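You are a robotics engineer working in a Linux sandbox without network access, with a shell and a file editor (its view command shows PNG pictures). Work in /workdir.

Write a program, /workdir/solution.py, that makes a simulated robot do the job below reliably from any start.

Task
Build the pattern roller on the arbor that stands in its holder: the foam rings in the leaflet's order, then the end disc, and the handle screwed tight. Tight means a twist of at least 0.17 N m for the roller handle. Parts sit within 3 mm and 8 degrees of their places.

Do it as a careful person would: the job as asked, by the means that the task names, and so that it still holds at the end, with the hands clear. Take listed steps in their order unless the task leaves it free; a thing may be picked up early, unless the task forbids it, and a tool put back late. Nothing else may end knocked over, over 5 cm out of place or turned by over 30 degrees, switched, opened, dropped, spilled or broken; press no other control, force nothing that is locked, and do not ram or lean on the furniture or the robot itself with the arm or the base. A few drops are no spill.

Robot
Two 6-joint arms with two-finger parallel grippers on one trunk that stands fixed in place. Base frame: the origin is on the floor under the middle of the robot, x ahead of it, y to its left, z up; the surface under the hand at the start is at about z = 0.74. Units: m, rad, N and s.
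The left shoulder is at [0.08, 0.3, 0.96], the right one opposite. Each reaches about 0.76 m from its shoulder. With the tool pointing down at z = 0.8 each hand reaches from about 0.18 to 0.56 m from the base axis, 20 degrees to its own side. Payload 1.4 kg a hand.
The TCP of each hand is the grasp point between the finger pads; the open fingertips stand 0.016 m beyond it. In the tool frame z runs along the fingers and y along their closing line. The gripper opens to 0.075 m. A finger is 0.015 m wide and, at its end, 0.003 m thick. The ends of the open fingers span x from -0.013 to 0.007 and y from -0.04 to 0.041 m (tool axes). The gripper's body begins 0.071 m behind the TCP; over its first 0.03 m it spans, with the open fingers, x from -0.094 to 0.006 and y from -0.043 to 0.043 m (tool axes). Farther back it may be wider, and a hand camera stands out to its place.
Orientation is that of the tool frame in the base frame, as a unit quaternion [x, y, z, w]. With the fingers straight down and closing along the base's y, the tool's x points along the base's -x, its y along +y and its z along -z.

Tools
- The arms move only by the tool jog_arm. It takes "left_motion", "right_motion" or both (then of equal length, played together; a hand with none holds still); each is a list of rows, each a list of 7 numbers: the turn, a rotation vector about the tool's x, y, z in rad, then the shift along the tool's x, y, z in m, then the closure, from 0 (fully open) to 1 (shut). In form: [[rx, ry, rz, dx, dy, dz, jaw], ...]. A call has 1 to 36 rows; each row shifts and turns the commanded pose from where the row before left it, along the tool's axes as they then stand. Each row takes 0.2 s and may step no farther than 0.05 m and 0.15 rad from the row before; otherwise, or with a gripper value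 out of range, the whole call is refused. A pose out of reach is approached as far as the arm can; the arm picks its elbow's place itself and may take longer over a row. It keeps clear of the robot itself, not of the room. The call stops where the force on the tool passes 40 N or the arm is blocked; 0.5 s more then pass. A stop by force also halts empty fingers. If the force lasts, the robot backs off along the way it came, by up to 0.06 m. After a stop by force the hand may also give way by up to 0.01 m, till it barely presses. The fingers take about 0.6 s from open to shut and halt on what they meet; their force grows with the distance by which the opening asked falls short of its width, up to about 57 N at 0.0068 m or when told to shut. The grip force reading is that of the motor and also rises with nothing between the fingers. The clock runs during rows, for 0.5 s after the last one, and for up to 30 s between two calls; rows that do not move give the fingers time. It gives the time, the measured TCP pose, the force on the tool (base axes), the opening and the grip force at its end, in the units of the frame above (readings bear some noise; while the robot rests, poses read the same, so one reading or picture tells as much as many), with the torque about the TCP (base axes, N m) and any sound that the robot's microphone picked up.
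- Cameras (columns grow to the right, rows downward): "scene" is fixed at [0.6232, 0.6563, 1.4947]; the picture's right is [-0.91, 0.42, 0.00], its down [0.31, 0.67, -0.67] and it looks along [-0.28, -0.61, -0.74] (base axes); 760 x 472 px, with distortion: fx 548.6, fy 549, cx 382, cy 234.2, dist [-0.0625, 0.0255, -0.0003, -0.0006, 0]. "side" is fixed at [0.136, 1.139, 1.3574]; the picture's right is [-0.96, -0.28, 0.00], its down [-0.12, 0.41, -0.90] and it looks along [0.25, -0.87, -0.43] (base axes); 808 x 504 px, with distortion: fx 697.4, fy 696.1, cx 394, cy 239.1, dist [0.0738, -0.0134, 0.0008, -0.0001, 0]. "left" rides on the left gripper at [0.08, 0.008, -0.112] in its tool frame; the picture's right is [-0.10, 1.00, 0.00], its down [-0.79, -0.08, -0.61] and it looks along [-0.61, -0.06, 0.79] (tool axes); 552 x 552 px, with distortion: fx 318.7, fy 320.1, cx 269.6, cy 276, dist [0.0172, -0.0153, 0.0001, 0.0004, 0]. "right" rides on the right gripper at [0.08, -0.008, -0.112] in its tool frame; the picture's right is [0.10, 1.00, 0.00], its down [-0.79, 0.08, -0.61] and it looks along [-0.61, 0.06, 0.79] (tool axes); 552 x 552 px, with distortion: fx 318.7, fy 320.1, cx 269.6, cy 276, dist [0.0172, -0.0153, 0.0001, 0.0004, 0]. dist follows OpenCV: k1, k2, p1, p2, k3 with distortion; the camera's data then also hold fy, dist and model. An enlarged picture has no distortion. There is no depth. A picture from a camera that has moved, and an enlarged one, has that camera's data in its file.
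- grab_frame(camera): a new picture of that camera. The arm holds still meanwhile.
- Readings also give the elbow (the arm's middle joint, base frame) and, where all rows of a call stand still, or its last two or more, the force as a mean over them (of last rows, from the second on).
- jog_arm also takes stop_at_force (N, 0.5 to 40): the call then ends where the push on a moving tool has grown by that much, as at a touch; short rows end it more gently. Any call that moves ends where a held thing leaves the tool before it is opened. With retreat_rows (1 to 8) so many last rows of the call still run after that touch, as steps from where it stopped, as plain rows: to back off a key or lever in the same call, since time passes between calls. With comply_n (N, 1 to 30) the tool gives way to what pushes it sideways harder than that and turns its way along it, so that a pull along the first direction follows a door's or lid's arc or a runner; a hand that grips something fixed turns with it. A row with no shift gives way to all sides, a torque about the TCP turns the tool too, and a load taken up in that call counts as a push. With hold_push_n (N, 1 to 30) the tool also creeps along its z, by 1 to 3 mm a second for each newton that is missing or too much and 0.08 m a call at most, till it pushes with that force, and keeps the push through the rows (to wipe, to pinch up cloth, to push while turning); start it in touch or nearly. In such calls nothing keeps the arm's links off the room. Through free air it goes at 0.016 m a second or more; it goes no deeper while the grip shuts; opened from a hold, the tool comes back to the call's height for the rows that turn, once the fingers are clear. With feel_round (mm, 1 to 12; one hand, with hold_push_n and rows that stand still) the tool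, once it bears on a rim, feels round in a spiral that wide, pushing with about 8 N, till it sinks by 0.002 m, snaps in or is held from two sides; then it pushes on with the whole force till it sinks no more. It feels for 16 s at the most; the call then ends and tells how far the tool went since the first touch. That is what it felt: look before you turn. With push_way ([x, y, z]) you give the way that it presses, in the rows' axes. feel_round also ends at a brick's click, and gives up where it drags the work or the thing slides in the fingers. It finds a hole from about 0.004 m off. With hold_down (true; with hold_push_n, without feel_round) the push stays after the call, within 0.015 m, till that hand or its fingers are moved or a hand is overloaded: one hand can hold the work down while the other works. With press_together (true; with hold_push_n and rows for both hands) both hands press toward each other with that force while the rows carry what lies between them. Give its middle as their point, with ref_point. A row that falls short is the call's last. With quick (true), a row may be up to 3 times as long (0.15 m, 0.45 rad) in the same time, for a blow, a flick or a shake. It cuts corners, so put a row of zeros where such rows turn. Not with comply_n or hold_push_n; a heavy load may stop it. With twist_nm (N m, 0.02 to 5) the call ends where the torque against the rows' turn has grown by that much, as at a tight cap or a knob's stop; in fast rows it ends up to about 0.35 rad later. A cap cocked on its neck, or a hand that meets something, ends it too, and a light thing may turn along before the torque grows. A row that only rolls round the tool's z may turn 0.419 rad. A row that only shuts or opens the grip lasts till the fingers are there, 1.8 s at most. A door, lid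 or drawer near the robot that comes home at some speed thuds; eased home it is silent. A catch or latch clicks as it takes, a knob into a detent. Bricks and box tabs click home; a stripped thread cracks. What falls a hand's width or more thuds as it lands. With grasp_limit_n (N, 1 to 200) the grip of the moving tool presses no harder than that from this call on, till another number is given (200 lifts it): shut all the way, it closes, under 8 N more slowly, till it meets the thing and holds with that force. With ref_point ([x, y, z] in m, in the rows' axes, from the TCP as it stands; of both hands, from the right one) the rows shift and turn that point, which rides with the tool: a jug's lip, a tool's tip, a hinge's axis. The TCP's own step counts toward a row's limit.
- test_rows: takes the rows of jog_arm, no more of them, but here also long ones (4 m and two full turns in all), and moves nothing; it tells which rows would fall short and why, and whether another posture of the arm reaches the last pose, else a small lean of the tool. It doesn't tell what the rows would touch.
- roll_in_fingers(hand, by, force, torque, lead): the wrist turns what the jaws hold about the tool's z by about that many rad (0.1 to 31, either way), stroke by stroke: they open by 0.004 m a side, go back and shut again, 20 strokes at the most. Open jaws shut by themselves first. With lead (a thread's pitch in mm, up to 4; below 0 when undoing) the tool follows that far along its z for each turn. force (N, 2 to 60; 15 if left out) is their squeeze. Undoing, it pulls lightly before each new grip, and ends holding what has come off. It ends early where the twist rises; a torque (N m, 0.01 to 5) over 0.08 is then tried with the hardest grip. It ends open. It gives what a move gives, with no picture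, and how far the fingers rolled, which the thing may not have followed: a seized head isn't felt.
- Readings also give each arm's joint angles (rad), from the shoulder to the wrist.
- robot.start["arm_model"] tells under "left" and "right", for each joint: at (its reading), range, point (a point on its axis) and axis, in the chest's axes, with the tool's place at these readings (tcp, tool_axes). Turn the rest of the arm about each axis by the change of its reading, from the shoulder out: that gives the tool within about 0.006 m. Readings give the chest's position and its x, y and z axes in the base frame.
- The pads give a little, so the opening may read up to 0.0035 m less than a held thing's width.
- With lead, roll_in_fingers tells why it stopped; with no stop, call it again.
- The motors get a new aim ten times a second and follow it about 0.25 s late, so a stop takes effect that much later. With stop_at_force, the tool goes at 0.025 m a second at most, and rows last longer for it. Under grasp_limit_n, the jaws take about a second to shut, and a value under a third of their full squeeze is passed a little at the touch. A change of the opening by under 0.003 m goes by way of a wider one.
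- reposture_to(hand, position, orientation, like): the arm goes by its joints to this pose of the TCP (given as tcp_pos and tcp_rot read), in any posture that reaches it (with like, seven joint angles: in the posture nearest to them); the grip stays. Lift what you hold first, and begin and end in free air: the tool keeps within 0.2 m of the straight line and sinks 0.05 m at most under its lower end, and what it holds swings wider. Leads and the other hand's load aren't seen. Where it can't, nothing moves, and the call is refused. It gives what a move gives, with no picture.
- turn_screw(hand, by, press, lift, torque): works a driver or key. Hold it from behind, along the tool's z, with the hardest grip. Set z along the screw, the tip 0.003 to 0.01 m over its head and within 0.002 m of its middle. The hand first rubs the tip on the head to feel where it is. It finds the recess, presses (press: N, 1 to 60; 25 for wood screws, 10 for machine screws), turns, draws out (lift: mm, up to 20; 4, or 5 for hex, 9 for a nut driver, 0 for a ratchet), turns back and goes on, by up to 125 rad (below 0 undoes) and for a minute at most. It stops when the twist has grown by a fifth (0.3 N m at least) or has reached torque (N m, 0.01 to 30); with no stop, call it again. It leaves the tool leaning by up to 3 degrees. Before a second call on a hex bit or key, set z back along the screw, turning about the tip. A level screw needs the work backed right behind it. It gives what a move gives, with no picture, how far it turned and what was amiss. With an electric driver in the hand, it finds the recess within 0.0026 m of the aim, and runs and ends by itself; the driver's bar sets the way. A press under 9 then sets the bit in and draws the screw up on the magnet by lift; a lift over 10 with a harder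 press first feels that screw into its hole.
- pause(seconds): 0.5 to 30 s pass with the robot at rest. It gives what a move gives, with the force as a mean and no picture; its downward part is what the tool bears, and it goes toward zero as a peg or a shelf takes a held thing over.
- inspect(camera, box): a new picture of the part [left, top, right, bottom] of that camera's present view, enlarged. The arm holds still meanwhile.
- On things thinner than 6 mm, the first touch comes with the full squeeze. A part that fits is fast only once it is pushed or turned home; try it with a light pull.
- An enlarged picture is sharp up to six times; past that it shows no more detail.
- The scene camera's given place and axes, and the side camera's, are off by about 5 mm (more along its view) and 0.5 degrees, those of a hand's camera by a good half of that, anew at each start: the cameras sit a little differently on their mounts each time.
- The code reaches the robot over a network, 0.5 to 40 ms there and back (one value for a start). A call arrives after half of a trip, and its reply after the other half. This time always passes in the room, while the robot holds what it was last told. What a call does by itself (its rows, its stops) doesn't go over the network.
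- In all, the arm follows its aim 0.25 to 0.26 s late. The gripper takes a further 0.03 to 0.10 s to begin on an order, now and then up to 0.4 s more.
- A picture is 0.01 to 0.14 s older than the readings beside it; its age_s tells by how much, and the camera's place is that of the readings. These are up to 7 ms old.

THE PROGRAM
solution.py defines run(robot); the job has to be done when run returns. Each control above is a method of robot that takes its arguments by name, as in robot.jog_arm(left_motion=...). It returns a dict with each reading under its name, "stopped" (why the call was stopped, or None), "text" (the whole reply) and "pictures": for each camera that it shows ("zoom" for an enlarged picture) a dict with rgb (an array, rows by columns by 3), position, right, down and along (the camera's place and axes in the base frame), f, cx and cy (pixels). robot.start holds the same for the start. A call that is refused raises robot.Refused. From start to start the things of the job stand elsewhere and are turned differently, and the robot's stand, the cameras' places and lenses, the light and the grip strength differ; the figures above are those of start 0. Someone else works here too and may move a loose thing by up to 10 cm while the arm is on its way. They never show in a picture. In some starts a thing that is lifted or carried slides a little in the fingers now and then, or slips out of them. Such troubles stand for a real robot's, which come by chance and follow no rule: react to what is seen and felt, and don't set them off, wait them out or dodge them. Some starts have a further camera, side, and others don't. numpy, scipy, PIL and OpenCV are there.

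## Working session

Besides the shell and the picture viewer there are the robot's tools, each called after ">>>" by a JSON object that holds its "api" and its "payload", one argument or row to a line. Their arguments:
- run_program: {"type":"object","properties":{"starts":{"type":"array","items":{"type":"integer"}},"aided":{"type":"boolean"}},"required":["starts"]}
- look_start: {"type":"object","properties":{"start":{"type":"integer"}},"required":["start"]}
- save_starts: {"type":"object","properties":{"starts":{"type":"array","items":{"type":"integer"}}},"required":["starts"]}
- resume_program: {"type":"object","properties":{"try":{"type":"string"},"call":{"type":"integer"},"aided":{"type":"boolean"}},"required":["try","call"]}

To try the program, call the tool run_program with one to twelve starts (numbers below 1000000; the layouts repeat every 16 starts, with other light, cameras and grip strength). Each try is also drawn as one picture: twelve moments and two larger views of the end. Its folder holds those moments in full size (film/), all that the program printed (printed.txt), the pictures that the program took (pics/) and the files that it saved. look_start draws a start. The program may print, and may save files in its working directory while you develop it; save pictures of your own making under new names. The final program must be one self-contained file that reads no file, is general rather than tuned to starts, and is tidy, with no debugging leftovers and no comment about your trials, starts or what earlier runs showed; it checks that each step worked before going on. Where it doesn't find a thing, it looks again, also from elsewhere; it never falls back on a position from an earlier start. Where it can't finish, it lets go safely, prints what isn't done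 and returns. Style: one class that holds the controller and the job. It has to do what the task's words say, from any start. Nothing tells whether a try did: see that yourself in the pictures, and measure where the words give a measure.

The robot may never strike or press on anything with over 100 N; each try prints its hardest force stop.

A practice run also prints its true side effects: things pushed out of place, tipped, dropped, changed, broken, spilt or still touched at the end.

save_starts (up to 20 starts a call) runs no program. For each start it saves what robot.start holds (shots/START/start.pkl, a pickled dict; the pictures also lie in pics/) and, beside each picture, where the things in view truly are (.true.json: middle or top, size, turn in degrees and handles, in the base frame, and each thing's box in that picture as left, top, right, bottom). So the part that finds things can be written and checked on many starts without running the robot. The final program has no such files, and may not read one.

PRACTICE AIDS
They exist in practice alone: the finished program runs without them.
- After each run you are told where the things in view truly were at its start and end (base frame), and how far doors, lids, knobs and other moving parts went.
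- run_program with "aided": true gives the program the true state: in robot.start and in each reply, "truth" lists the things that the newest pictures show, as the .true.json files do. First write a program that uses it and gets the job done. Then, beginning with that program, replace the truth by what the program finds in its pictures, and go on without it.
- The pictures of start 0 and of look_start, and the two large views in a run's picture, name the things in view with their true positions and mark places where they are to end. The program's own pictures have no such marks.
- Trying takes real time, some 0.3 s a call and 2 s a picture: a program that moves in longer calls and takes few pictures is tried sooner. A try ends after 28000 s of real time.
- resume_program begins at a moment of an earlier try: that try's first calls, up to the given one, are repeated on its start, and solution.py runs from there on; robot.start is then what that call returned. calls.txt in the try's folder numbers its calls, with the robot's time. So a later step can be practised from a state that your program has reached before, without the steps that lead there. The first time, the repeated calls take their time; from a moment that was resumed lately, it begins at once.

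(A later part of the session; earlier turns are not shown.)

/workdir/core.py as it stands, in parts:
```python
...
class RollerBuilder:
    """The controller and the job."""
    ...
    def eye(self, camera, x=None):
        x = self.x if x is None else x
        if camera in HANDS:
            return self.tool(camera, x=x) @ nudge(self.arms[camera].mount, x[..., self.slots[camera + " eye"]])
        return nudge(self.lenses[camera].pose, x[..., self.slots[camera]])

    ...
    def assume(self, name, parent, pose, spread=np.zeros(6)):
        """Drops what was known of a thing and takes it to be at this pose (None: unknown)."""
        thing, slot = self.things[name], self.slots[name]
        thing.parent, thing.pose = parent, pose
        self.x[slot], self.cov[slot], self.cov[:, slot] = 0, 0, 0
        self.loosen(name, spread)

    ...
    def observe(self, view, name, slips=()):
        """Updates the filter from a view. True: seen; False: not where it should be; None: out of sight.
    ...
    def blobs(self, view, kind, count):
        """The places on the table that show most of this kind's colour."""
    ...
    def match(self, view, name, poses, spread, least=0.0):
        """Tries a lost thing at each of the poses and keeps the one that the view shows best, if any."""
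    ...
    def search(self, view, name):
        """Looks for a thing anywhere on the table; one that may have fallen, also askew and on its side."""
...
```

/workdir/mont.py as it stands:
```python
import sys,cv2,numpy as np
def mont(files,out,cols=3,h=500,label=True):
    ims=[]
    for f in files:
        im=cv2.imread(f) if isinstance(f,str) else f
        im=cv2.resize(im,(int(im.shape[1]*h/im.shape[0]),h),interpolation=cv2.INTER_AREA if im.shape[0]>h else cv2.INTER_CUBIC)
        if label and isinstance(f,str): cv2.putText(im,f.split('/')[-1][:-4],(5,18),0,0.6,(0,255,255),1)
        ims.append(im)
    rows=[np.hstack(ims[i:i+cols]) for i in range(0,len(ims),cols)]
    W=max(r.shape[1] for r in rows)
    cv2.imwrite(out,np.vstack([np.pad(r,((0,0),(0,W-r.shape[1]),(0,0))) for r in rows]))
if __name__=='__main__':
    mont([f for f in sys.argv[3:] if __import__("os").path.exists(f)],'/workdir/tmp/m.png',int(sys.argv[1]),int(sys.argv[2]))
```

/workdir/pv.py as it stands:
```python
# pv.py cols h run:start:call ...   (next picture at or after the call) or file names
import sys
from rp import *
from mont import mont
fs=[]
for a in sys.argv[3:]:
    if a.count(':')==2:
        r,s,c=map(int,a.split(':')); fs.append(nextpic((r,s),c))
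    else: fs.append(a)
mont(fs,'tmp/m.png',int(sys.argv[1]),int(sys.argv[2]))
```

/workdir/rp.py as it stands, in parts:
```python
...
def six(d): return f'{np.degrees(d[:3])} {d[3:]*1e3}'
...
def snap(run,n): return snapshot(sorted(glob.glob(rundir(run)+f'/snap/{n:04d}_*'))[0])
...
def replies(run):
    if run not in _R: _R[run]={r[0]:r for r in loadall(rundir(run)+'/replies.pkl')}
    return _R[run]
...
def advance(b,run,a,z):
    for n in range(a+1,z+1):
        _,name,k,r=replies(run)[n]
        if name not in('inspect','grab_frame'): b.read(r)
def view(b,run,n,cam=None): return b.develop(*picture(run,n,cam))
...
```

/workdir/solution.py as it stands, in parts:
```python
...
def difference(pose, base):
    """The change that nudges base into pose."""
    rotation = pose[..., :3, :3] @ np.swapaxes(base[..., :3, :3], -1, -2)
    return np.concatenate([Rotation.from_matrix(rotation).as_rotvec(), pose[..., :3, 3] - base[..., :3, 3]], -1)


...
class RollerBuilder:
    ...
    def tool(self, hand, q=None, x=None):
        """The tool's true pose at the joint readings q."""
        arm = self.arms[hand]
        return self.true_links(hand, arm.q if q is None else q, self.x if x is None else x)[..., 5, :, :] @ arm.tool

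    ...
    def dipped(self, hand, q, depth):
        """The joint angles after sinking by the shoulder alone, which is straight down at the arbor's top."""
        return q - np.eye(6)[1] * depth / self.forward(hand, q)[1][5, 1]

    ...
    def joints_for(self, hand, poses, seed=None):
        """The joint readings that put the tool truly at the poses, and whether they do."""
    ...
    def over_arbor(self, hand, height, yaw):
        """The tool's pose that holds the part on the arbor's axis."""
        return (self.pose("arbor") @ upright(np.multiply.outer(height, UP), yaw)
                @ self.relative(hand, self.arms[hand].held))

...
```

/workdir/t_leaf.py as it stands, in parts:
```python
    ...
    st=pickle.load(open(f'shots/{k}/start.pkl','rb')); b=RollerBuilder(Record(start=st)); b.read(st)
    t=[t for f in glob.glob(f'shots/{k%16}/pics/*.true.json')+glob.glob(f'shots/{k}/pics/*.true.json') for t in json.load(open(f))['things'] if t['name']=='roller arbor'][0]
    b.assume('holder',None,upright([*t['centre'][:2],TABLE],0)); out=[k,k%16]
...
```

View /workdir/tmp/m.png

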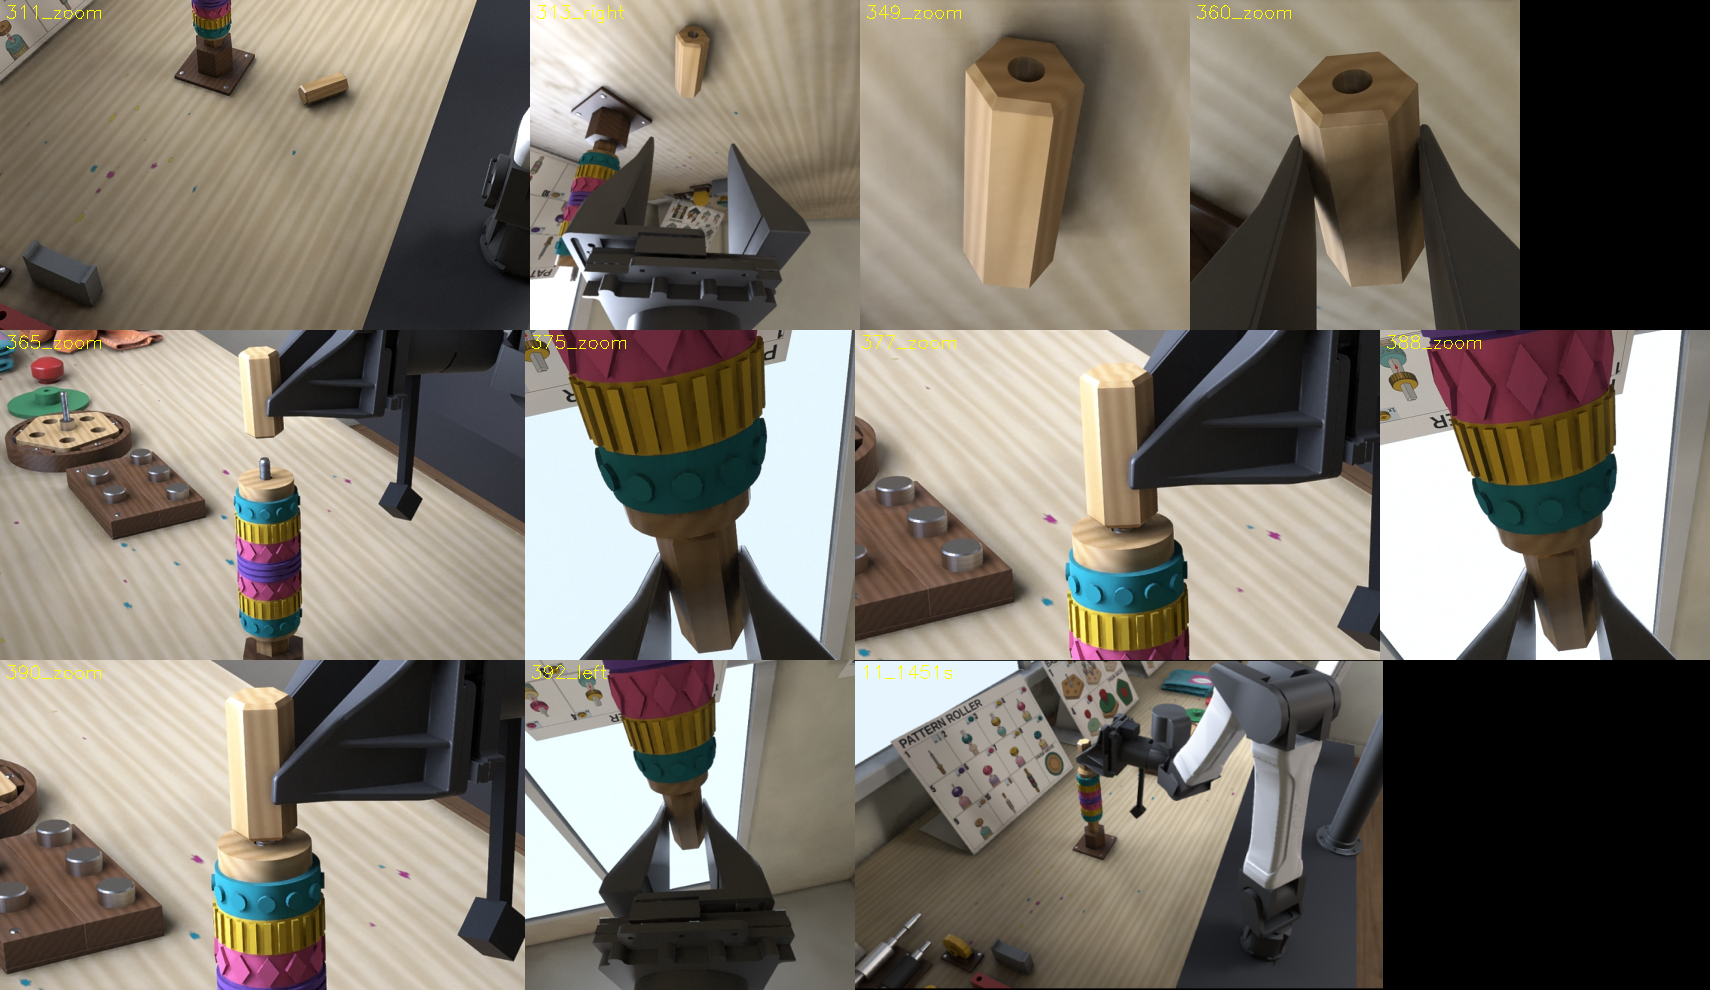

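```bash
cd /workdir && cmp solution.py tmp/final_023.py && echo same && python3 - <<'E'
from rp import *
b=snap((24,48),323); h='left'; arm=b.arms[h]
np.set_printoptions(precision=3)
print(arm.q, arm.limits.T)
for hh in (0.230,0.22,0.212,0.207,0.2,0.195):
    P=b.over_arbor(h,hh,4.799655442984406); q,ok=b.joints_for(h,P,arm.q)
    print(hh,ok,q,six(difference(b.tool(h,q),P)))
    q2=b.dipped(h,q,-0.005); print('   dip',six(difference(b.tool(h,q2),b.tool(h,q))))
E
./lg 24 49 160 194 'moved' | cut -c1-140
```

```text
same
[ 0.756  0.395  2.444 -1.435  2.436 -0.155] [[-2.583 -1.536  0.035 -1.536  0.035 -2.059]
 [ 3.019  2.059  3.054  1.536  3.107  2.059]]
0.23 True [ 0.753  0.401  2.444 -1.460  2.435 -0.142] [-0.004  0.003 -0.001] [ 0.005  0.002 -0.010]
   dip [-0.468 -0.501 -0.006] [-0.345  0.258  4.974]
0.22 False [ 0.753  0.442  2.449 -1.496  2.435 -0.142] [ 0.373  0.399 -0.000] [-0.082  0.077 -1.734]
   dip [-0.468 -0.502 -0.006] [-0.242  0.162  4.977]
0.212 False [ 0.754  0.473  2.455 -1.496  2.435 -0.142] [1.823 1.947 0.000] [-0.630  0.592 -8.440]
   dip [-0.470 -0.503 -0.006] [-0.115  0.043  4.986]
0.207 False [ 0.754  0.493  2.458 -1.496  2.435 -0.142] [2.730 2.915 0.000] [ -1.158   1.088 -12.606]
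   dip [-0.472 -0.505 -0.006] [-0.035 -0.032  4.991]
0.2 False [ 0.754  0.521  2.463 -1.496  2.435 -0.142] [4.001 4.270 0.000] [ -2.135   2.006 -18.385]
   dip [-0.474 -0.507 -0.006] [ 0.078 -0.137  4.999]
0.195 False [ 0.754  0.541  2.466 -1.496  2.435 -0.143] [4.910 5.236 0.001] [ -3.001   2.821 -22.462]
   dip [-0.476 -0.509 -0.006] [ 0.158 -0.212  5.005]
[161] travel left 3 err [ 1.0 -6.6 8.0 -11.6 -1.9 -0.1] [ 0.7 -1.0 0.8] mv 
[162] obs left diamond ring 1: True m0.87 c1.00 o5.8 s1.00
[162] SLID diamond ring 1 [ 1.7 -0.7 4.8] [-1.0 -0.1 0.5]
[162] obs left striped ring 1: True m0.68 c1.00 o0.2 s0.64
[162] obs left arbor: True m0.53 c1.00 o2.0 s0.54
[163] obs scene striped ring 1: True m0.70 c1.00 o0.5 s0.68
[163] obs scene diamond ring 1: True m0.69 c1.00 o0.2 s0.44
[163] obs scene arbor: True m0.69 c1.00 o3.5 s0.48
[164] obs side striped ring 1: True m0.68 c1.00 o2.2 s0.64
[164] obs side diamond ring 1: True m0.83 c1.00 o0.3 s0.96
[164] obs side arbor: True m0.69 c1.00 o2.3 s0.55
[164] seen rel [-1.0 0.9 -4.3] [ -2.8 -0.9 230.7] F [0.9, 0.0, -0.1] [0.0, 0.03, 0.01] w 0.0462 17.1
[165] travel left 1 err [-2.7 -9.9 8.0 -5.0 -0.9 -3.1] [-0.2 1.2 2.0] mv 
[165] >> line_up left 0.182 4.71238898038469 (0.025, 0.0011, 0.0025)
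[166] travel left 3 err [-2.4 -2.9 -8.8 1.6 -0.7 2.2] [1.9 0.2 3.6] mv 
[167] travel left 1 err [-0.9 -3.4 0.2 -3.2 -5.1 -1.2] [ 0.6 -0.7 1.5] mv [ 0.0 8.3 0.0 6.5 -5.0 -3.9]
[168] travel left 1 err [ 1.3 3.7 -0.1 1.6 -0.9 0.1] [-0.6 -0.5 -1.5] mv [0.0 3.4 0.0 3.2 3.0 0.0]
[169] travel left 1 err [ 0.4 1.5 0.4 -0.9 -2.2 3.0] [-0.2 -0.6 -0.7] mv [ 0.0 -4.2 0.0 0.0 3.1 -3.0]
[170] obs left diamond ring 1: True m0.85 c1.00 o0.1 s0.95
[170] obs left striped ring 1: True m0.57 c1.00 o0.4 s0.09
[170] obs left arbor: True m0.80 c1.00 o2.3 s0.20
[171] obs scene striped ring 1: True m0.73 c1.00 o0.3 s0.67
[171] obs scene diamond ring 1: True m0.72 c0.83 o0.3 s0.37
[171] obs scene arbor: True m0.77 c1.00 o0.3 s0.15
[172] obs side striped ring 1: True m0.74 c1.00 o0.9 s0.36
[172] obs side diamond ring 1: True m0.90 c1.00 o0.7 s0.92
[172] obs side arbor: True m0.68 c1.00 o3.6 s0.39
[172] seen rel [-0.2 0.4 -0.4] [ -1.0 0.1 185.7] F [4.6, -1.7, 0.5] [0.0, 0.04, -0.02] w 0.0462 17.0
[175] >> DROPPED diamond ring 1 lined
[175] NOW [([0.46, 0.148, 0.919], -88.0, 18), ([0.46, 0.149, 0.851], 90.0, 0)]
[175] !! mount test drop
[175] >> free_hands
[178] travel left 2 err [ 0.2 -5.7 1.7 -2.5 2.1 0.1] [0.2 0.2 1.9] mv 
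[179] >> check_arbor
[179] >> park right
[179] >> vantage left 0.25 0 0.6
[180] travel left 1 err [ 1.1 -6.1 -13.7 11.2 4.9 3.9] [0.7 0.0 5.8] mv 
[181] obs left holder: True m0.73 c0.11 o9.7 s0.13
[181] >> fetch diamond
[181] >> pick cost=0.22 name=diamond ring 1 hand=left grasp=[-0.28, 0.44, 0.0] direct=True
[181] >> park right
[182] travel left 1 err [-0.4 -2.3 4.1 -4.6 2.6 0.2] [ 0.3 0.5 -0.1] mv 
[183] obs left left fingers: True m0.88 c1.00 o2.5 s1.00
[183] obs left holder: True m0.59 c0.09 o4.6 s0.22
[183] obs left diamond ring 1: True m0.81 c1.00 o1.9 s0.92
[183] obs left handle: True m0.40 c1.00 o4.2 s1.00
[184] travel left 3 err [ 1.0 5.6 3.4 -3.9 -0.2 0.1] [-0.2 -0.4 -3.1] mv 
[185] obs left diamond ring 1: True m0.83 c1.00 o1.4 s0.92
[186] travel left 2 err [-0.4 -1.7 1.0 0.4 0.2 1.9] [-0.3 0.2 0.4] mv 
[188] travel left 4 err [-1.2 7.2 4.5 10.0 -1.8 0.3] [-2.9 1.3 -4.8] mv 
[189] obs left diamond ring 1: True m0.78 c0.94 o0.2 s0.99
[189] SLID diamond ring 1 [-0.2 0.3 -0.1] [ 0.3 2.0 -0.2]
[189] >> mount left
[189] >> bring left
[190] travel left 2 err [ -5.3 -11.8 13.1 -12.4 -4.9 -2.0] [0.5 1.5 1.6] mv 
[191] obs left diamond ring 1: True m0.83 c1.00 o0.0 s0.99
[191] obs left striped ring 1: False m0.18 c0.30 o5.3 s0.66
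[191] obs left arbor: None m0.12 c1.00 o14.2 s0.50
[192] obs scene striped ring 1: False m0.17 c0.15 o1.2 s0.68
[192] obs scene diamond ring 1: True m0.85 c1.00 o0.8 s0.46
[192] obs scene arbor: None m0.09 c1.00 o0.8 s0.54
[193] obs side striped ring 1: False m0.15 c0.00 o9.3 s0.68
[193] obs side diamond ring 1: True m0.80 c0.98 o1.3 s0.77
[193] obs side arbor: None m0.15 c1.00 o13.1 s0.54
[193] !! bring the arbor is not seen under the hand
[193] !! mount the arbor is not seen under the hand
[193] >> free_hands
```

```bash
cd /workdir && python3 - <<'E'
from rp import *
R=replies((24,49))
for n in range(185,192):
    _,name,k,r=R[n]; T=r.get('truth',[])
    print(n,name,r.get('left_contact_force'),[(t['name'][-6:],t['centre'],t['tilt']) for t in T if t['name'] in('roller arbor','diamond pattern ring')])
E
./lg 24 51 286 327 'travel|moved|obs|park|anchor' | cut -c1-100 | head -60; python3 pv.py 4 330 24:49:181 24:49:185 24:49:189 24:49:193 24:51:288 24:51:292 24:51:297 24:51:300 24:51:303 24:54:256 24:54:335 24:54:342
```

```text
185 inspect None [('n ring', [0.459, 0.149, 0.919], 13), ('n ring', [0.459, 0.15, 0.851], 0), (' arbor', [0.46, 0.15, 0.847], 0)]
186 jog_arm [-1.4, 0.1, -0.9] [('n ring', [0.459, 0.149, 0.919], 13), ('n ring', [0.459, 0.15, 0.851], 0), (' arbor', [0.46, 0.15, 0.847], 0)]
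187 jog_arm [-1.6, 1.6, 0.1] [('n ring', [0.459, 0.149, 0.919], 13), ('n ring', [0.459, 0.15, 0.851], 0), (' arbor', [0.46, 0.15, 0.847], 0)]
188 jog_arm [0.0, 0.0, -1.8] [('n ring', [0.456, 0.15, 0.974], 13), ('n ring', [0.455, 0.152, 0.905], 1), (' arbor', [0.455, 0.152, 0.901], 1)]
189 inspect None [('n ring', [0.456, 0.15, 0.974], 13), ('n ring', [0.455, 0.152, 0.905], 1), (' arbor', [0.455, 0.152, 0.901], 1)]
190 jog_arm [5.4, -1.1, 3.3] [('n ring', [0.462, 0.152, 0.98], 2), ('n ring', [0.456, 0.149, 0.893], 4), (' arbor', [0.456, 0.15, 0.889], 4)]
191 inspect None [('n ring', [0.462, 0.152, 0.98], 2), ('n ring', [0.456, 0.149, 0.893], 4), (' arbor', [0.456, 0.15, 0.889], 4)]
[286] >> fetch ribbed
[286] >> hunt ['ribbed ring 2']
[288] search scene ribbed ring 2 False 
[289] search scene ribbed ring 2 False 
[290] search scene ribbed ring 2 False 
[291] search scene ribbed ring 2 False 
[292] search side ribbed ring 2 False 
[293] search side ribbed ring 2 False 
[294] search side ribbed ring 2 False 
[295] search side ribbed ring 2 False 
[295] >> vantage left 0.3
[297] search left ribbed ring 2 False 
[297] >> vantage left 0.3
[299] search left ribbed ring 2 False 
[299] >> vantage left 0.3
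[301] search left ribbed ring 2 False 
[301] >> vantage left 0.3
[303] search left ribbed ring 2 False 
[303] >> vantage left 0.3
[305] search left ribbed ring 2 False 
[306] >> vantage right 0.3
[308] search right ribbed ring 2 False 
[309] >> vantage left 0.3
[311] search left ribbed ring 2 False 
[311] >> vantage left 0.3
[313] search left ribbed ring 2 False 
[313] >> vantage left 0.3
[315] search left ribbed ring 2 False 
[315] >> vantage left 0.3
[317] search left ribbed ring 2 False 
[317] >> vantage left 0.3
[317] >> vantage left 0.3
[319] search left ribbed ring 2 False 
[320] >> vantage right 0.3
[322] search right ribbed ring 2 False 
[322] >> vantage right 0.3
[325] >> vantage left 0.3
[327] !! fetch the ribbed ring 2 was not found
[327] >> free_hands
```

View /workdir/tmp/m.png

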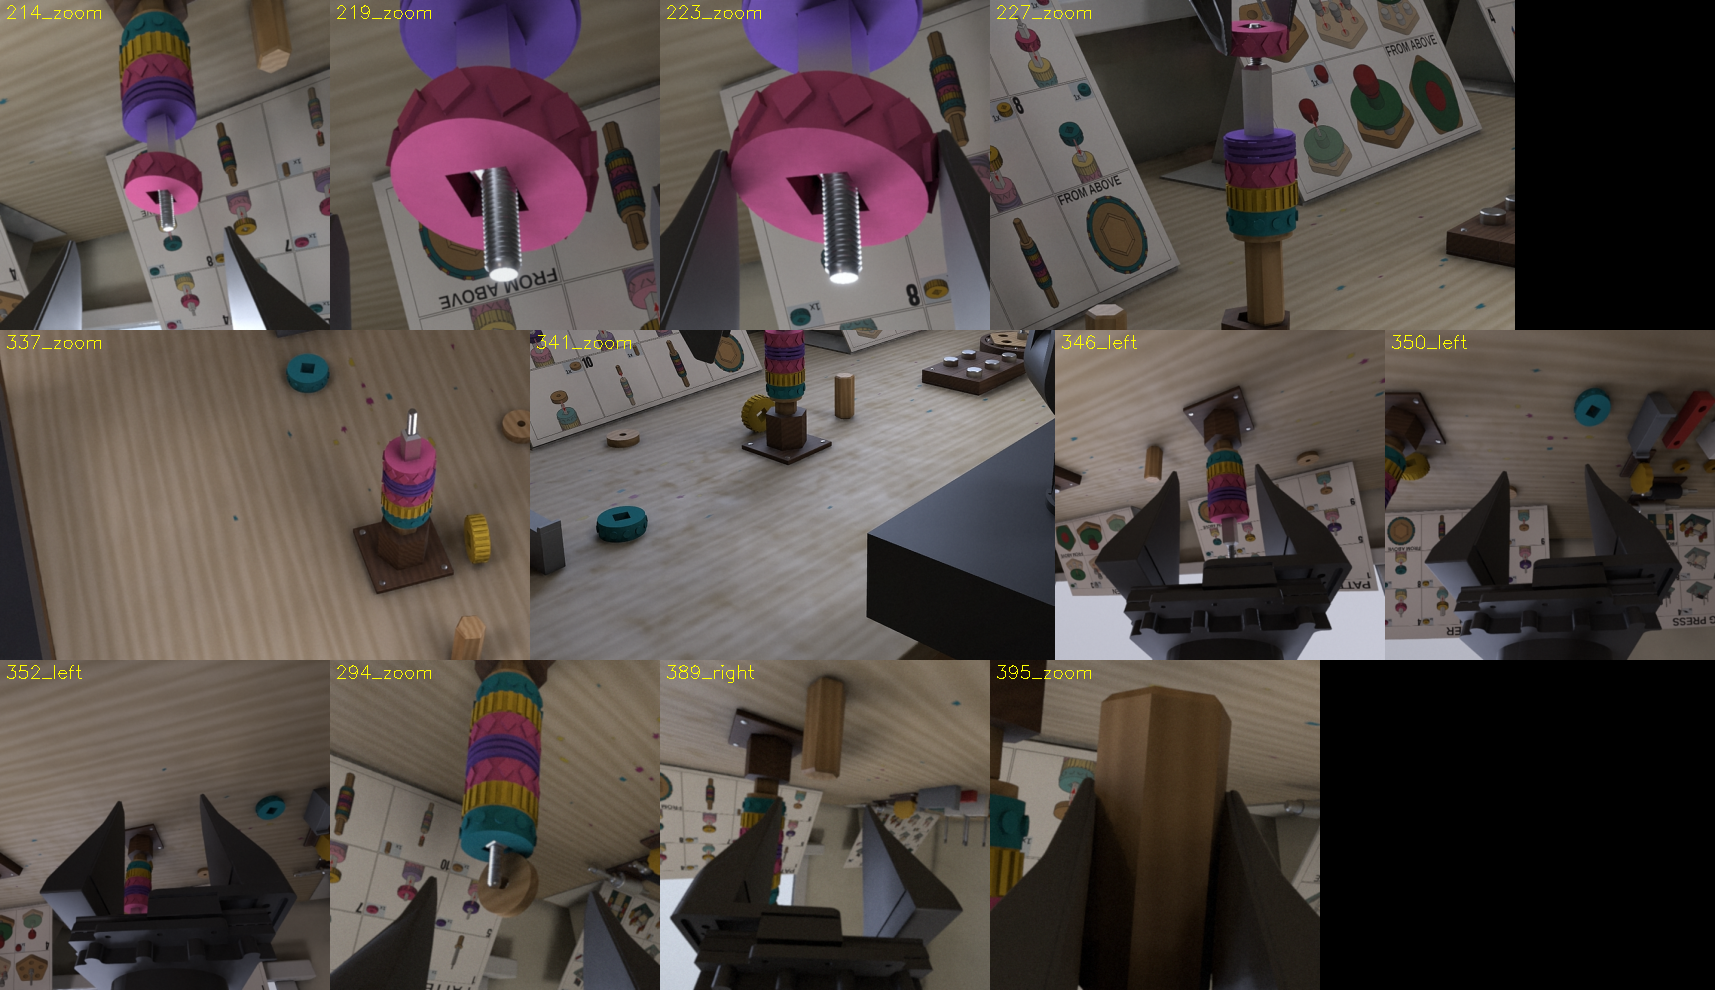

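```bash
cd /workdir && ./lg 24 54 254 347 'travel|moved|park|anchor|vantage|holder|fingers' | cut -c1-110 | grep -v "search.*False" | head -70; ls runs/024_start51/snap | awk -F_ '$1>=284 && $1<=330' | tr '\n' ' '
```

```text
[254] >> check_arbor
[260] obs right handle: None m0.39 c0.93 o0.6 s0.57
[263] >> fetch disc
[263] >> hunt ['disc']
[265] obs scene handle: True m0.68 c1.00 o0.1 s1.00
[266] obs scene handle: True m0.73 c1.00 o0.1 s1.00
[267] obs scene handle: True m0.66 c1.00 o0.2 s0.63
[268] obs scene handle: True m0.73 c1.00 o0.0 s1.00
[269] obs side handle: True m0.60 c1.00 o0.6 s0.16
[269] search side disc True [488.0 -75.2 759.0]
[269] !! fetch the disc is out of reach
[269] >> free_hands
[271] >> check_arbor
[277] obs right handle: None m0.38 c0.94 o0.8 s0.56
[280] >> fetch disc
[280] >> hunt ['disc']
[282] obs scene handle: True m0.67 c1.00 o0.1 s1.00
[283] obs scene handle: True m0.73 c1.00 o0.1 s1.00
[284] obs scene handle: True m0.65 c1.00 o0.2 s0.63
[285] obs scene handle: True m0.73 c1.00 o0.0 s1.00
[286] obs side handle: True m0.63 c1.00 o0.4 s0.16
[287] obs side handle: True m0.77 c1.00 o0.4 s0.16
[288] obs side handle: True m0.69 c1.00 o0.5 s0.16
[288] search side disc True [488.4 -75.3 758.7]
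[288] !! fetch the disc is out of reach
[288] >> free_hands
[290] >> check_arbor
[296] obs right handle: None m0.37 c0.94 o0.2 s0.57
[299] >> fetch disc
[299] >> hunt ['disc']
[301] obs scene handle: True m0.68 c1.00 o0.1 s1.00
[302] obs scene handle: True m0.73 c1.00 o0.1 s1.00
[303] obs scene handle: True m0.65 c1.00 o0.2 s0.63
[304] obs scene handle: True m0.73 c1.00 o0.0 s1.00
[305] obs side handle: True m0.59 c1.00 o0.7 s0.15
[306] obs side handle: True m0.61 c1.00 o0.3 s0.15
[307] obs side handle: True m0.60 c1.00 o0.6 s0.15
[308] obs side handle: True m0.55 c1.00 o0.0 s0.15
[310] obs right handle: False m0.35 c1.00 o1.3 s1.00
[310] obs right handle: False m0.35 c1.00 o1.3 s1.00
[310] search right disc True [434.8 -82.5 758.2]
[310] >> pick cost=11.77 name=disc hand=right grasp=[1.57, 0.93, 0.01] direct=False
[312] obs right disc: False m0.10 c0.62 o0.4 s0.92
[312] obs right disc: False m0.10 c0.62 o0.4 s0.92
[312] search right disc True [306.9 48.0 753.5]
[312] !! fetch the disc is out of reach
[312] >> free_hands
[314] >> check_arbor
[323] >> fetch disc
[323] >> hunt ['disc']
[325] search scene disc True [364.0 -26.3 758.5]
[326] obs scene disc: True m0.55 c1.00 o0.2 s1.00
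[327] obs scene disc: True m0.66 c1.00 o0.5 s0.45
[328] obs scene disc: True m0.58 c1.00 o0.2 s1.00
[328] >> pick cost=7.29 name=disc hand=right grasp=[0.9, 0.87, 0.0] direct=False
[330] obs right disc: False m0.09 c0.62 o2.3 s1.00
[330] obs right disc: False m0.09 c0.62 o2.3 s1.00
[330] search right disc True [409.4 78.6 747.7]
[330] >> pick cost=8.03 name=disc hand=left grasp=[-0.48, 0.82, 0.0] direct=False
[333] obs left disc: False m0.15 c0.01 o16.6 s1.00
[333] obs left disc: False m0.15 c0.01 o16.6 s1.00
[333] search left disc True [363.2 -25.6 766.8]
[333] search left handle True [353.6 -34.7 740.1]
[333] >> pick cost=7.0 name=disc hand=right grasp=[0.47, 0.93, 0.0] direct=False
[336] obs right disc: None m0.21 c0.00 o0.6 s0.39
[336] obs right handle: True m0.50 c0.99 o31.1 s0.91
[338] obs right disc: None m0.14 c0.00 o2.6 s0.25
[342] !! pick the disc is not seen in the right hand
[342] !! fetch the disc is not seen in the right hand
[342] >> free_hands
0284_check_arbor.pkl 0286_fetch.pkl 0286_hunt.pkl 0327_free_hands.pkl 0329_check_arbor.pkl 0329_fetch.pkl 0329_hunt.pkl 
```

```bash
cd /workdir && cat > t_edge.py <<'E'
from rp import *
import time
def probe(run,sn,calls,name):
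    b=snap(run,sn); b.things[name].touched=True; last=sn
    F=RollerBuilder.fit; out=[]
    def fit(s,v,n):
        f=F(s,v,n)
        if f and n==name:
            P=s.eye(v.camera)@f.pose; out.append((f.match,f.colour,f.share,f.odd,P[:3,3]*1e3,P[:3,2]*10))
        return f
    b.fit=lambda v,n:fit(b,v,n)
    for n in calls:
        advance(b,run,last,n); last=n; v=view(b,run,n); b.observe(v,'holder'); out.clear(); t=time.time()
        print(n,v.camera,'blobs',(b.blobs(v,b.things[name].kind,6)[:,:2]*1e3).astype(int).tolist(),b.search(v,name),f'{time.time()-t:.0f}s')
        for o in sorted(out,key=lambda o:-o[0]*o[2])[:3]: print('    m%.2f c%.2f s%.2f o%.1f'%o[:4],*o[4:])
        b.assume(name,None,None)
if __name__=='__main__':
    probe((24,51),286,[288,289,290,291,292,299,301],'ribbed ring 2')
E
python3 t_edge.py
```

```text
288 scene blobs [[578, 136], [518, 192]] False 75s
    m0.66 c1.00 s0.71 o2.1 [583.6 130.1 760.1] [-9.9  1.4 -0.0]
    m0.65 c1.00 s0.71 o4.5 [583.5 129.9 760.4] [-9.9  1.4 -0.0]
    m0.64 c1.00 s0.72 o5.6 [583.9 130.6 759.2] [-9.9  1.4 -0.0]
289 scene blobs [[578, 136], [518, 192]] False 36s
    m0.63 c1.00 s0.72 o3.7 [583.7 130.2 760.1] [-9.9  1.4 -0.0]
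    m0.63 c1.00 s0.72 o0.8 [583.7 130.1 760.2] [-9.9  1.4 -0.1]
    m0.63 c1.00 s0.71 o3.1 [583.6 130.0 760.3] [-9.9  1.4 -0.0]
290 scene blobs [[578, 136], [518, 192]] False 36s
    m0.68 c1.00 s0.72 o3.7 [583.6 130.4 760.2] [-9.9  1.4 -0.0]
    m0.66 c1.00 s0.72 o1.3 [583.5 130.2 760.4] [-9.9  1.5 -0.0]
    m0.66 c1.00 s0.71 o3.4 [583.6 130.4 760.1] [-9.9  1.5 -0.0]
291 scene blobs [[598, 532], [578, 136], [518, 192]] False 33s
    m0.65 c1.00 s0.72 o3.7 [583.8 130.5 759.6] [-9.9  1.4 -0.0]
    m0.64 c1.00 s0.72 o1.1 [583.8 130.6 759.4] [-9.9  1.4 -0.0]
    m0.64 c1.00 s0.71 o3.8 [583.9 130.7 759.3] [-9.9  1.4 -0.0]
292 side blobs [[678, -27], [626, 80], [578, 132]] False 30s
    m0.55 c1.00 s0.49 o4.3 [583.3 126.4 763.3] [-9.9  1.6  0.0]
    m0.55 c1.00 s0.49 o12.3 [582.4 127.3 763.6] [-9.9  1.6  0.0]
    m0.54 c1.00 s0.49 o6.3 [582.9 126.8 763.4] [-9.9  1.6  0.0]
299 left blobs [[586, 116]] False 41s
    m0.74 c1.00 s0.57 o13.4 [582.9 126.0 763.7] [-9.9  1.5 -0.1]
    m0.73 c1.00 s0.57 o6.8 [582.9 125.9 763.5] [-9.9  1.5 -0.1]
    m0.73 c1.00 s0.57 o9.4 [582.9 125.9 763.6] [-9.9  1.5 -0.1]
301 left blobs [[646, 552], [586, 128], [602, 92], [598, 608], [598, 660]] False 52s
    m0.57 c0.00 s0.72 o15.9 [631.5 601.2 745.6] [ 6.2 -0.0  7.9]
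    m0.52 c0.00 s0.74 o9.4 [606.4 594.4 745.6] [6.2 0.1 7.8]
    m0.52 c0.00 s0.74 o9.1 [606.9 596.4 745.3] [6.2 0.1 7.8]
```

```bash
cd /workdir && cat t_false.py; ls runs | tr '\n' ' '; for d in runs/021_* runs/024_* runs/022_start87; do python3 - $d <<'E'
import sys,re
d=sys.argv[1]; now=None; o=[]
for l in open(d+'/log.txt'):
    m=re.match(r'\[(\d+)\] >> DROPPED (.*) \w+$',l)
    if m: name=m[2]
    m=re.match(r'\[(\d+)\] NOW (.*)',l)
    if m: now=eval(m[2])
    m=re.match(r'\[(\d+)\]\s+search (\w+) (.*) True \[(.*)\]',l)
    if m and now and m[3]==name:
        p=[float(v) for v in m[4].split()]; e=min((sum((a-1e3*b)**2 for a,b in zip(p,t[0]))**.5,t[2]) for t in now)
        o.append(f'{m[1]}:{m[2][:2]}:{name[:3]}:{e[0]:.0f}/{e[1]}')
print(d[5:],' '.join(o[:22]))
E
done
```

```text
from rp import *
import re,time
for run,st in [(21,48),(21,50),(21,59),(21,52),(21,56),(21,61),(21,53),(21,49),(21,54)]+[(18,int(d.split('start')[1])) for d in glob.glob('runs/018_*')]:
    L=open(rundir((run,st))+'/log.txt').read()
    if 'DROPPED' not in L: continue
    hits=re.findall(r'\[(\d+)\]\s+search (\w+) (.*) True \[(.*)\]',L[L.index('DROPPED'):])
    snaps=sorted(int(os.path.basename(f)[:4]) for f in glob.glob(rundir((run,st))+'/snap/*'))
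    c=0
    for n,cam,name,pos in hits:
        n=int(n); pos=np.array(pos.split(),float)
        if pos[2]<741: continue
        c+=1
        if c>6: break
        s=[x for x in snaps if x>=n]
        if not s or s[0]>n+1: continue
        b=snap((run,st),s[0]); 
        if name not in b.known(): continue
        if s[0]>n and replies((run,st))[s[0]][1]=='jog_arm': continue
        v=view(b,(run,st),n); f=b.fit(v,name)
        T=[t for t in replies((run,st))[n][3]['truth'] if {'handle':'roller handle'}.get(name,b.things[name].kind) in t['name']]
        mid=carry(b.pose(name),UP*(0.03 if name=='handle' else .008))[0]
        e=min([norm(mid-t['centre']) for t in T] or [9])
        if f: print(run,st,n,cam,name,pos,'TRUE ' if e<.015 else 'false','m%.2f c%.2f s%.2f'%(f.match,f.colour,f.share),flush=True)
019_start64 019_start65 019_start66 019_start67 019_start68 019_start69 019_start70 019_start71 019_start72 019_start73 019_start74 019_start75 021_start48 021_start49 021_start50 021_start51 021_start52 021_start53 021_start54 021_start56 021_start59 021_start61 022_start76 022_start77 022_start78 022_start79 022_start83 022_start84 022_start87 022_start89 022_start92 022_start93 022_start94 022_start95 023_start100 023_start101 023_start102 023_start103 023_start104 023_start105 023_start106 023_start107 023_start96 023_start97 023_start98 023_start99 024_start48 024_start49 024_start51 024_start54 021_start48 37:sc:dot:12/168
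021_start49 100:le:dia:8/180 279:ri:dia:374/0 307:ri:dia:383/0 335:ri:dia:388/0
021_start50 112:le:rib:411/0 201:le:rib:296/19 215:le:rib:409/0 221:ri:rib:461/0 239:le:rib:259/19 244:ri:rib:398/19 284:ri:rib:428/0 295:le:rib:412/0 300:ri:rib:464/0 322:si:rib:458/0
021_start51 
021_start52 61:sc:rib:9/0 224:sc:dot:9/0 264:sc:dis:6/0
021_start53 94:sc:dia:9/0 194:sc:rib:8/0 264:sc:dis:6/0 320:sc:han:26/90 369:sc:han:28/90
021_start54 161:sc:dia:9/0
021_start56 93:sc:dia:10/0 135:sc:str:10/0 276:sc:dis:9/0 352:sc:han:36/90
021_start59 166:le:dia:221/0 188:le:dia:304/0 198:si:dia:287/0 209:si:dia:258/0 284:le:dia:226/0 294:sc:dia:194/0 306:si:dia:251/0 334:le:dia:225/0 366:le:dia:223/0 428:si:dia:279/0 456:le:dia:226/0 489:le:dia:225/0 521:le:dia:223/0
021_start61 158:sc:dia:10/0 233:sc:dot:9/0 277:sc:dis:8/0 342:sc:han:303/0
024_start48 44:sc:dot:9/0 277:sc:han:35/90 281:sc:han:34/90 285:sc:han:34/90 289:sc:han:34/90 293:sc:han:34/90 297:sc:han:34/90 301:sc:han:34/90 305:sc:han:34/90 307:ri:han:32/90
024_start49 94:sc:dia:9/0
024_start51 172:le:rib:12/0 174:le:rib:10/0
024_start54 154:sc:dia:9/0 269:si:dis:188/90 288:si:dis:189/90 310:ri:dis:191/90 312:ri:dis:260/90 325:sc:dis:209/90 330:ri:dis:233/90 333:le:dis:203/90
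022_start87 
```

```bash
cd /workdir && sed -i 's/^for run,st in .*/for run,st in [(24,54),(24,48),(24,51),(24,49),(21,48),(21,50),(21,59),(21,52),(21,56),(21,61),(21,53),(21,49)]:/; s/if c>6: break/if c>8: break/' t_false.py && python3 t_false.py 2>&1 | tail -50; ./ol 22 87 | grep -B3 -A8 '!!' | head -30
```

```text
24 54 310 right disc [434.8 -82.5 758.2] false m0.51 c0.50 s1.00
24 54 330 right disc [409.4  78.6 747.7] false m0.41 c1.00 s1.00
24 54 333 left disc [363.2 -25.6 766.8] false m0.84 c1.00 s0.80
21 48 37 scene dotted ring 2 [427.6  64.3 744.1] TRUE  m0.87 c1.00 s0.98
21 48 317 scene diamond ring 2 [511.6  -3.4 762.4] false m0.84 c1.00 s0.49
21 48 327 scene diamond ring 2 [521.3 -23.1 762.5] false m0.64 c1.00 s0.81
21 48 333 scene diamond ring 2 [519.3 -19.5 762.4] false m0.58 c1.00 s0.63
21 48 342 scene diamond ring 2 [525.0 -32.1 762.6] false m0.70 c1.00 s0.74
21 48 352 scene diamond ring 2 [540.5 -54.2 762.5] false m0.53 c0.64 s0.54
21 50 112 left ribbed ring 1 [573.5 381.3 765.5] false m0.68 c0.78 s0.72
21 50 157 side ribbed ring 2 [557.6 281.3 761.7] false m0.41 c0.88 s0.60
21 50 179 side ribbed ring 2 [560.2 299.0 762.1] false m0.43 c0.88 s0.56
21 50 217 left ribbed ring 2 [ 659.5 -105.9  762.5] false m0.56 c0.92 s0.50
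21 59 166 left diamond ring 2 [677.5 248.8 745.0] false m0.61 c0.74 s0.70
21 59 198 side diamond ring 2 [437.5 413.6 762.5] false m0.23 c1.00 s0.56
21 59 209 side diamond ring 2 [447.9 384.0 762.2] false m0.63 c1.00 s0.50
21 59 284 left diamond ring 2 [678.9 256.6 745.0] false m0.68 c1.00 s0.67
21 59 294 scene diamond ring 2 [571.7 -11.2 762.5] false m0.44 c0.62 s0.52
21 59 306 side diamond ring 2 [449.4 377.2 762.2] false m0.68 c1.00 s0.54
21 59 334 left diamond ring 2 [679.1 253.9 745.0] false m0.67 c1.00 s0.68
21 49 279 right diamond ring 2 [593.7 488.0 762.5] false m0.66 c1.00 s0.50
21 49 307 right diamond ring 2 [597.9 496.1 762.5] false m0.58 c1.00 s0.81
21 49 335 right diamond ring 2 [602.3 500.8 762.5] false m0.69 c1.00 s0.69
[68] >> fetch diamond
[68] >> pick cost=0.05 diamond ring 1 right [-0.39, 0.44, 0.0] direct=True
[75] TEXT stopped in row 9 (right hand): the held thing left the tool; the commanded pose is now the measured one ['stopped in row
[76] !! pick the right arm fell short: stopped in row 9 (right hand): the held thing left the tool; the commanded pose is now the 
[76] >> free_hands
[79] >> check_arbor
[88] >> fetch diamond
[88] >> pick cost=0.06 diamond ring 1 right [-0.43, 0.44, 0.0] direct=True
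[119] >> fetch striped
[119] >> pick cost=0.43 striped ring 1 right [0.56, 0.44, 0.0] direct=True
[143] >> fetch diamond
[143] >> pick cost=0.07 diamond ring 2 left [-0.86, 0.52, 0.0] direct=True
```

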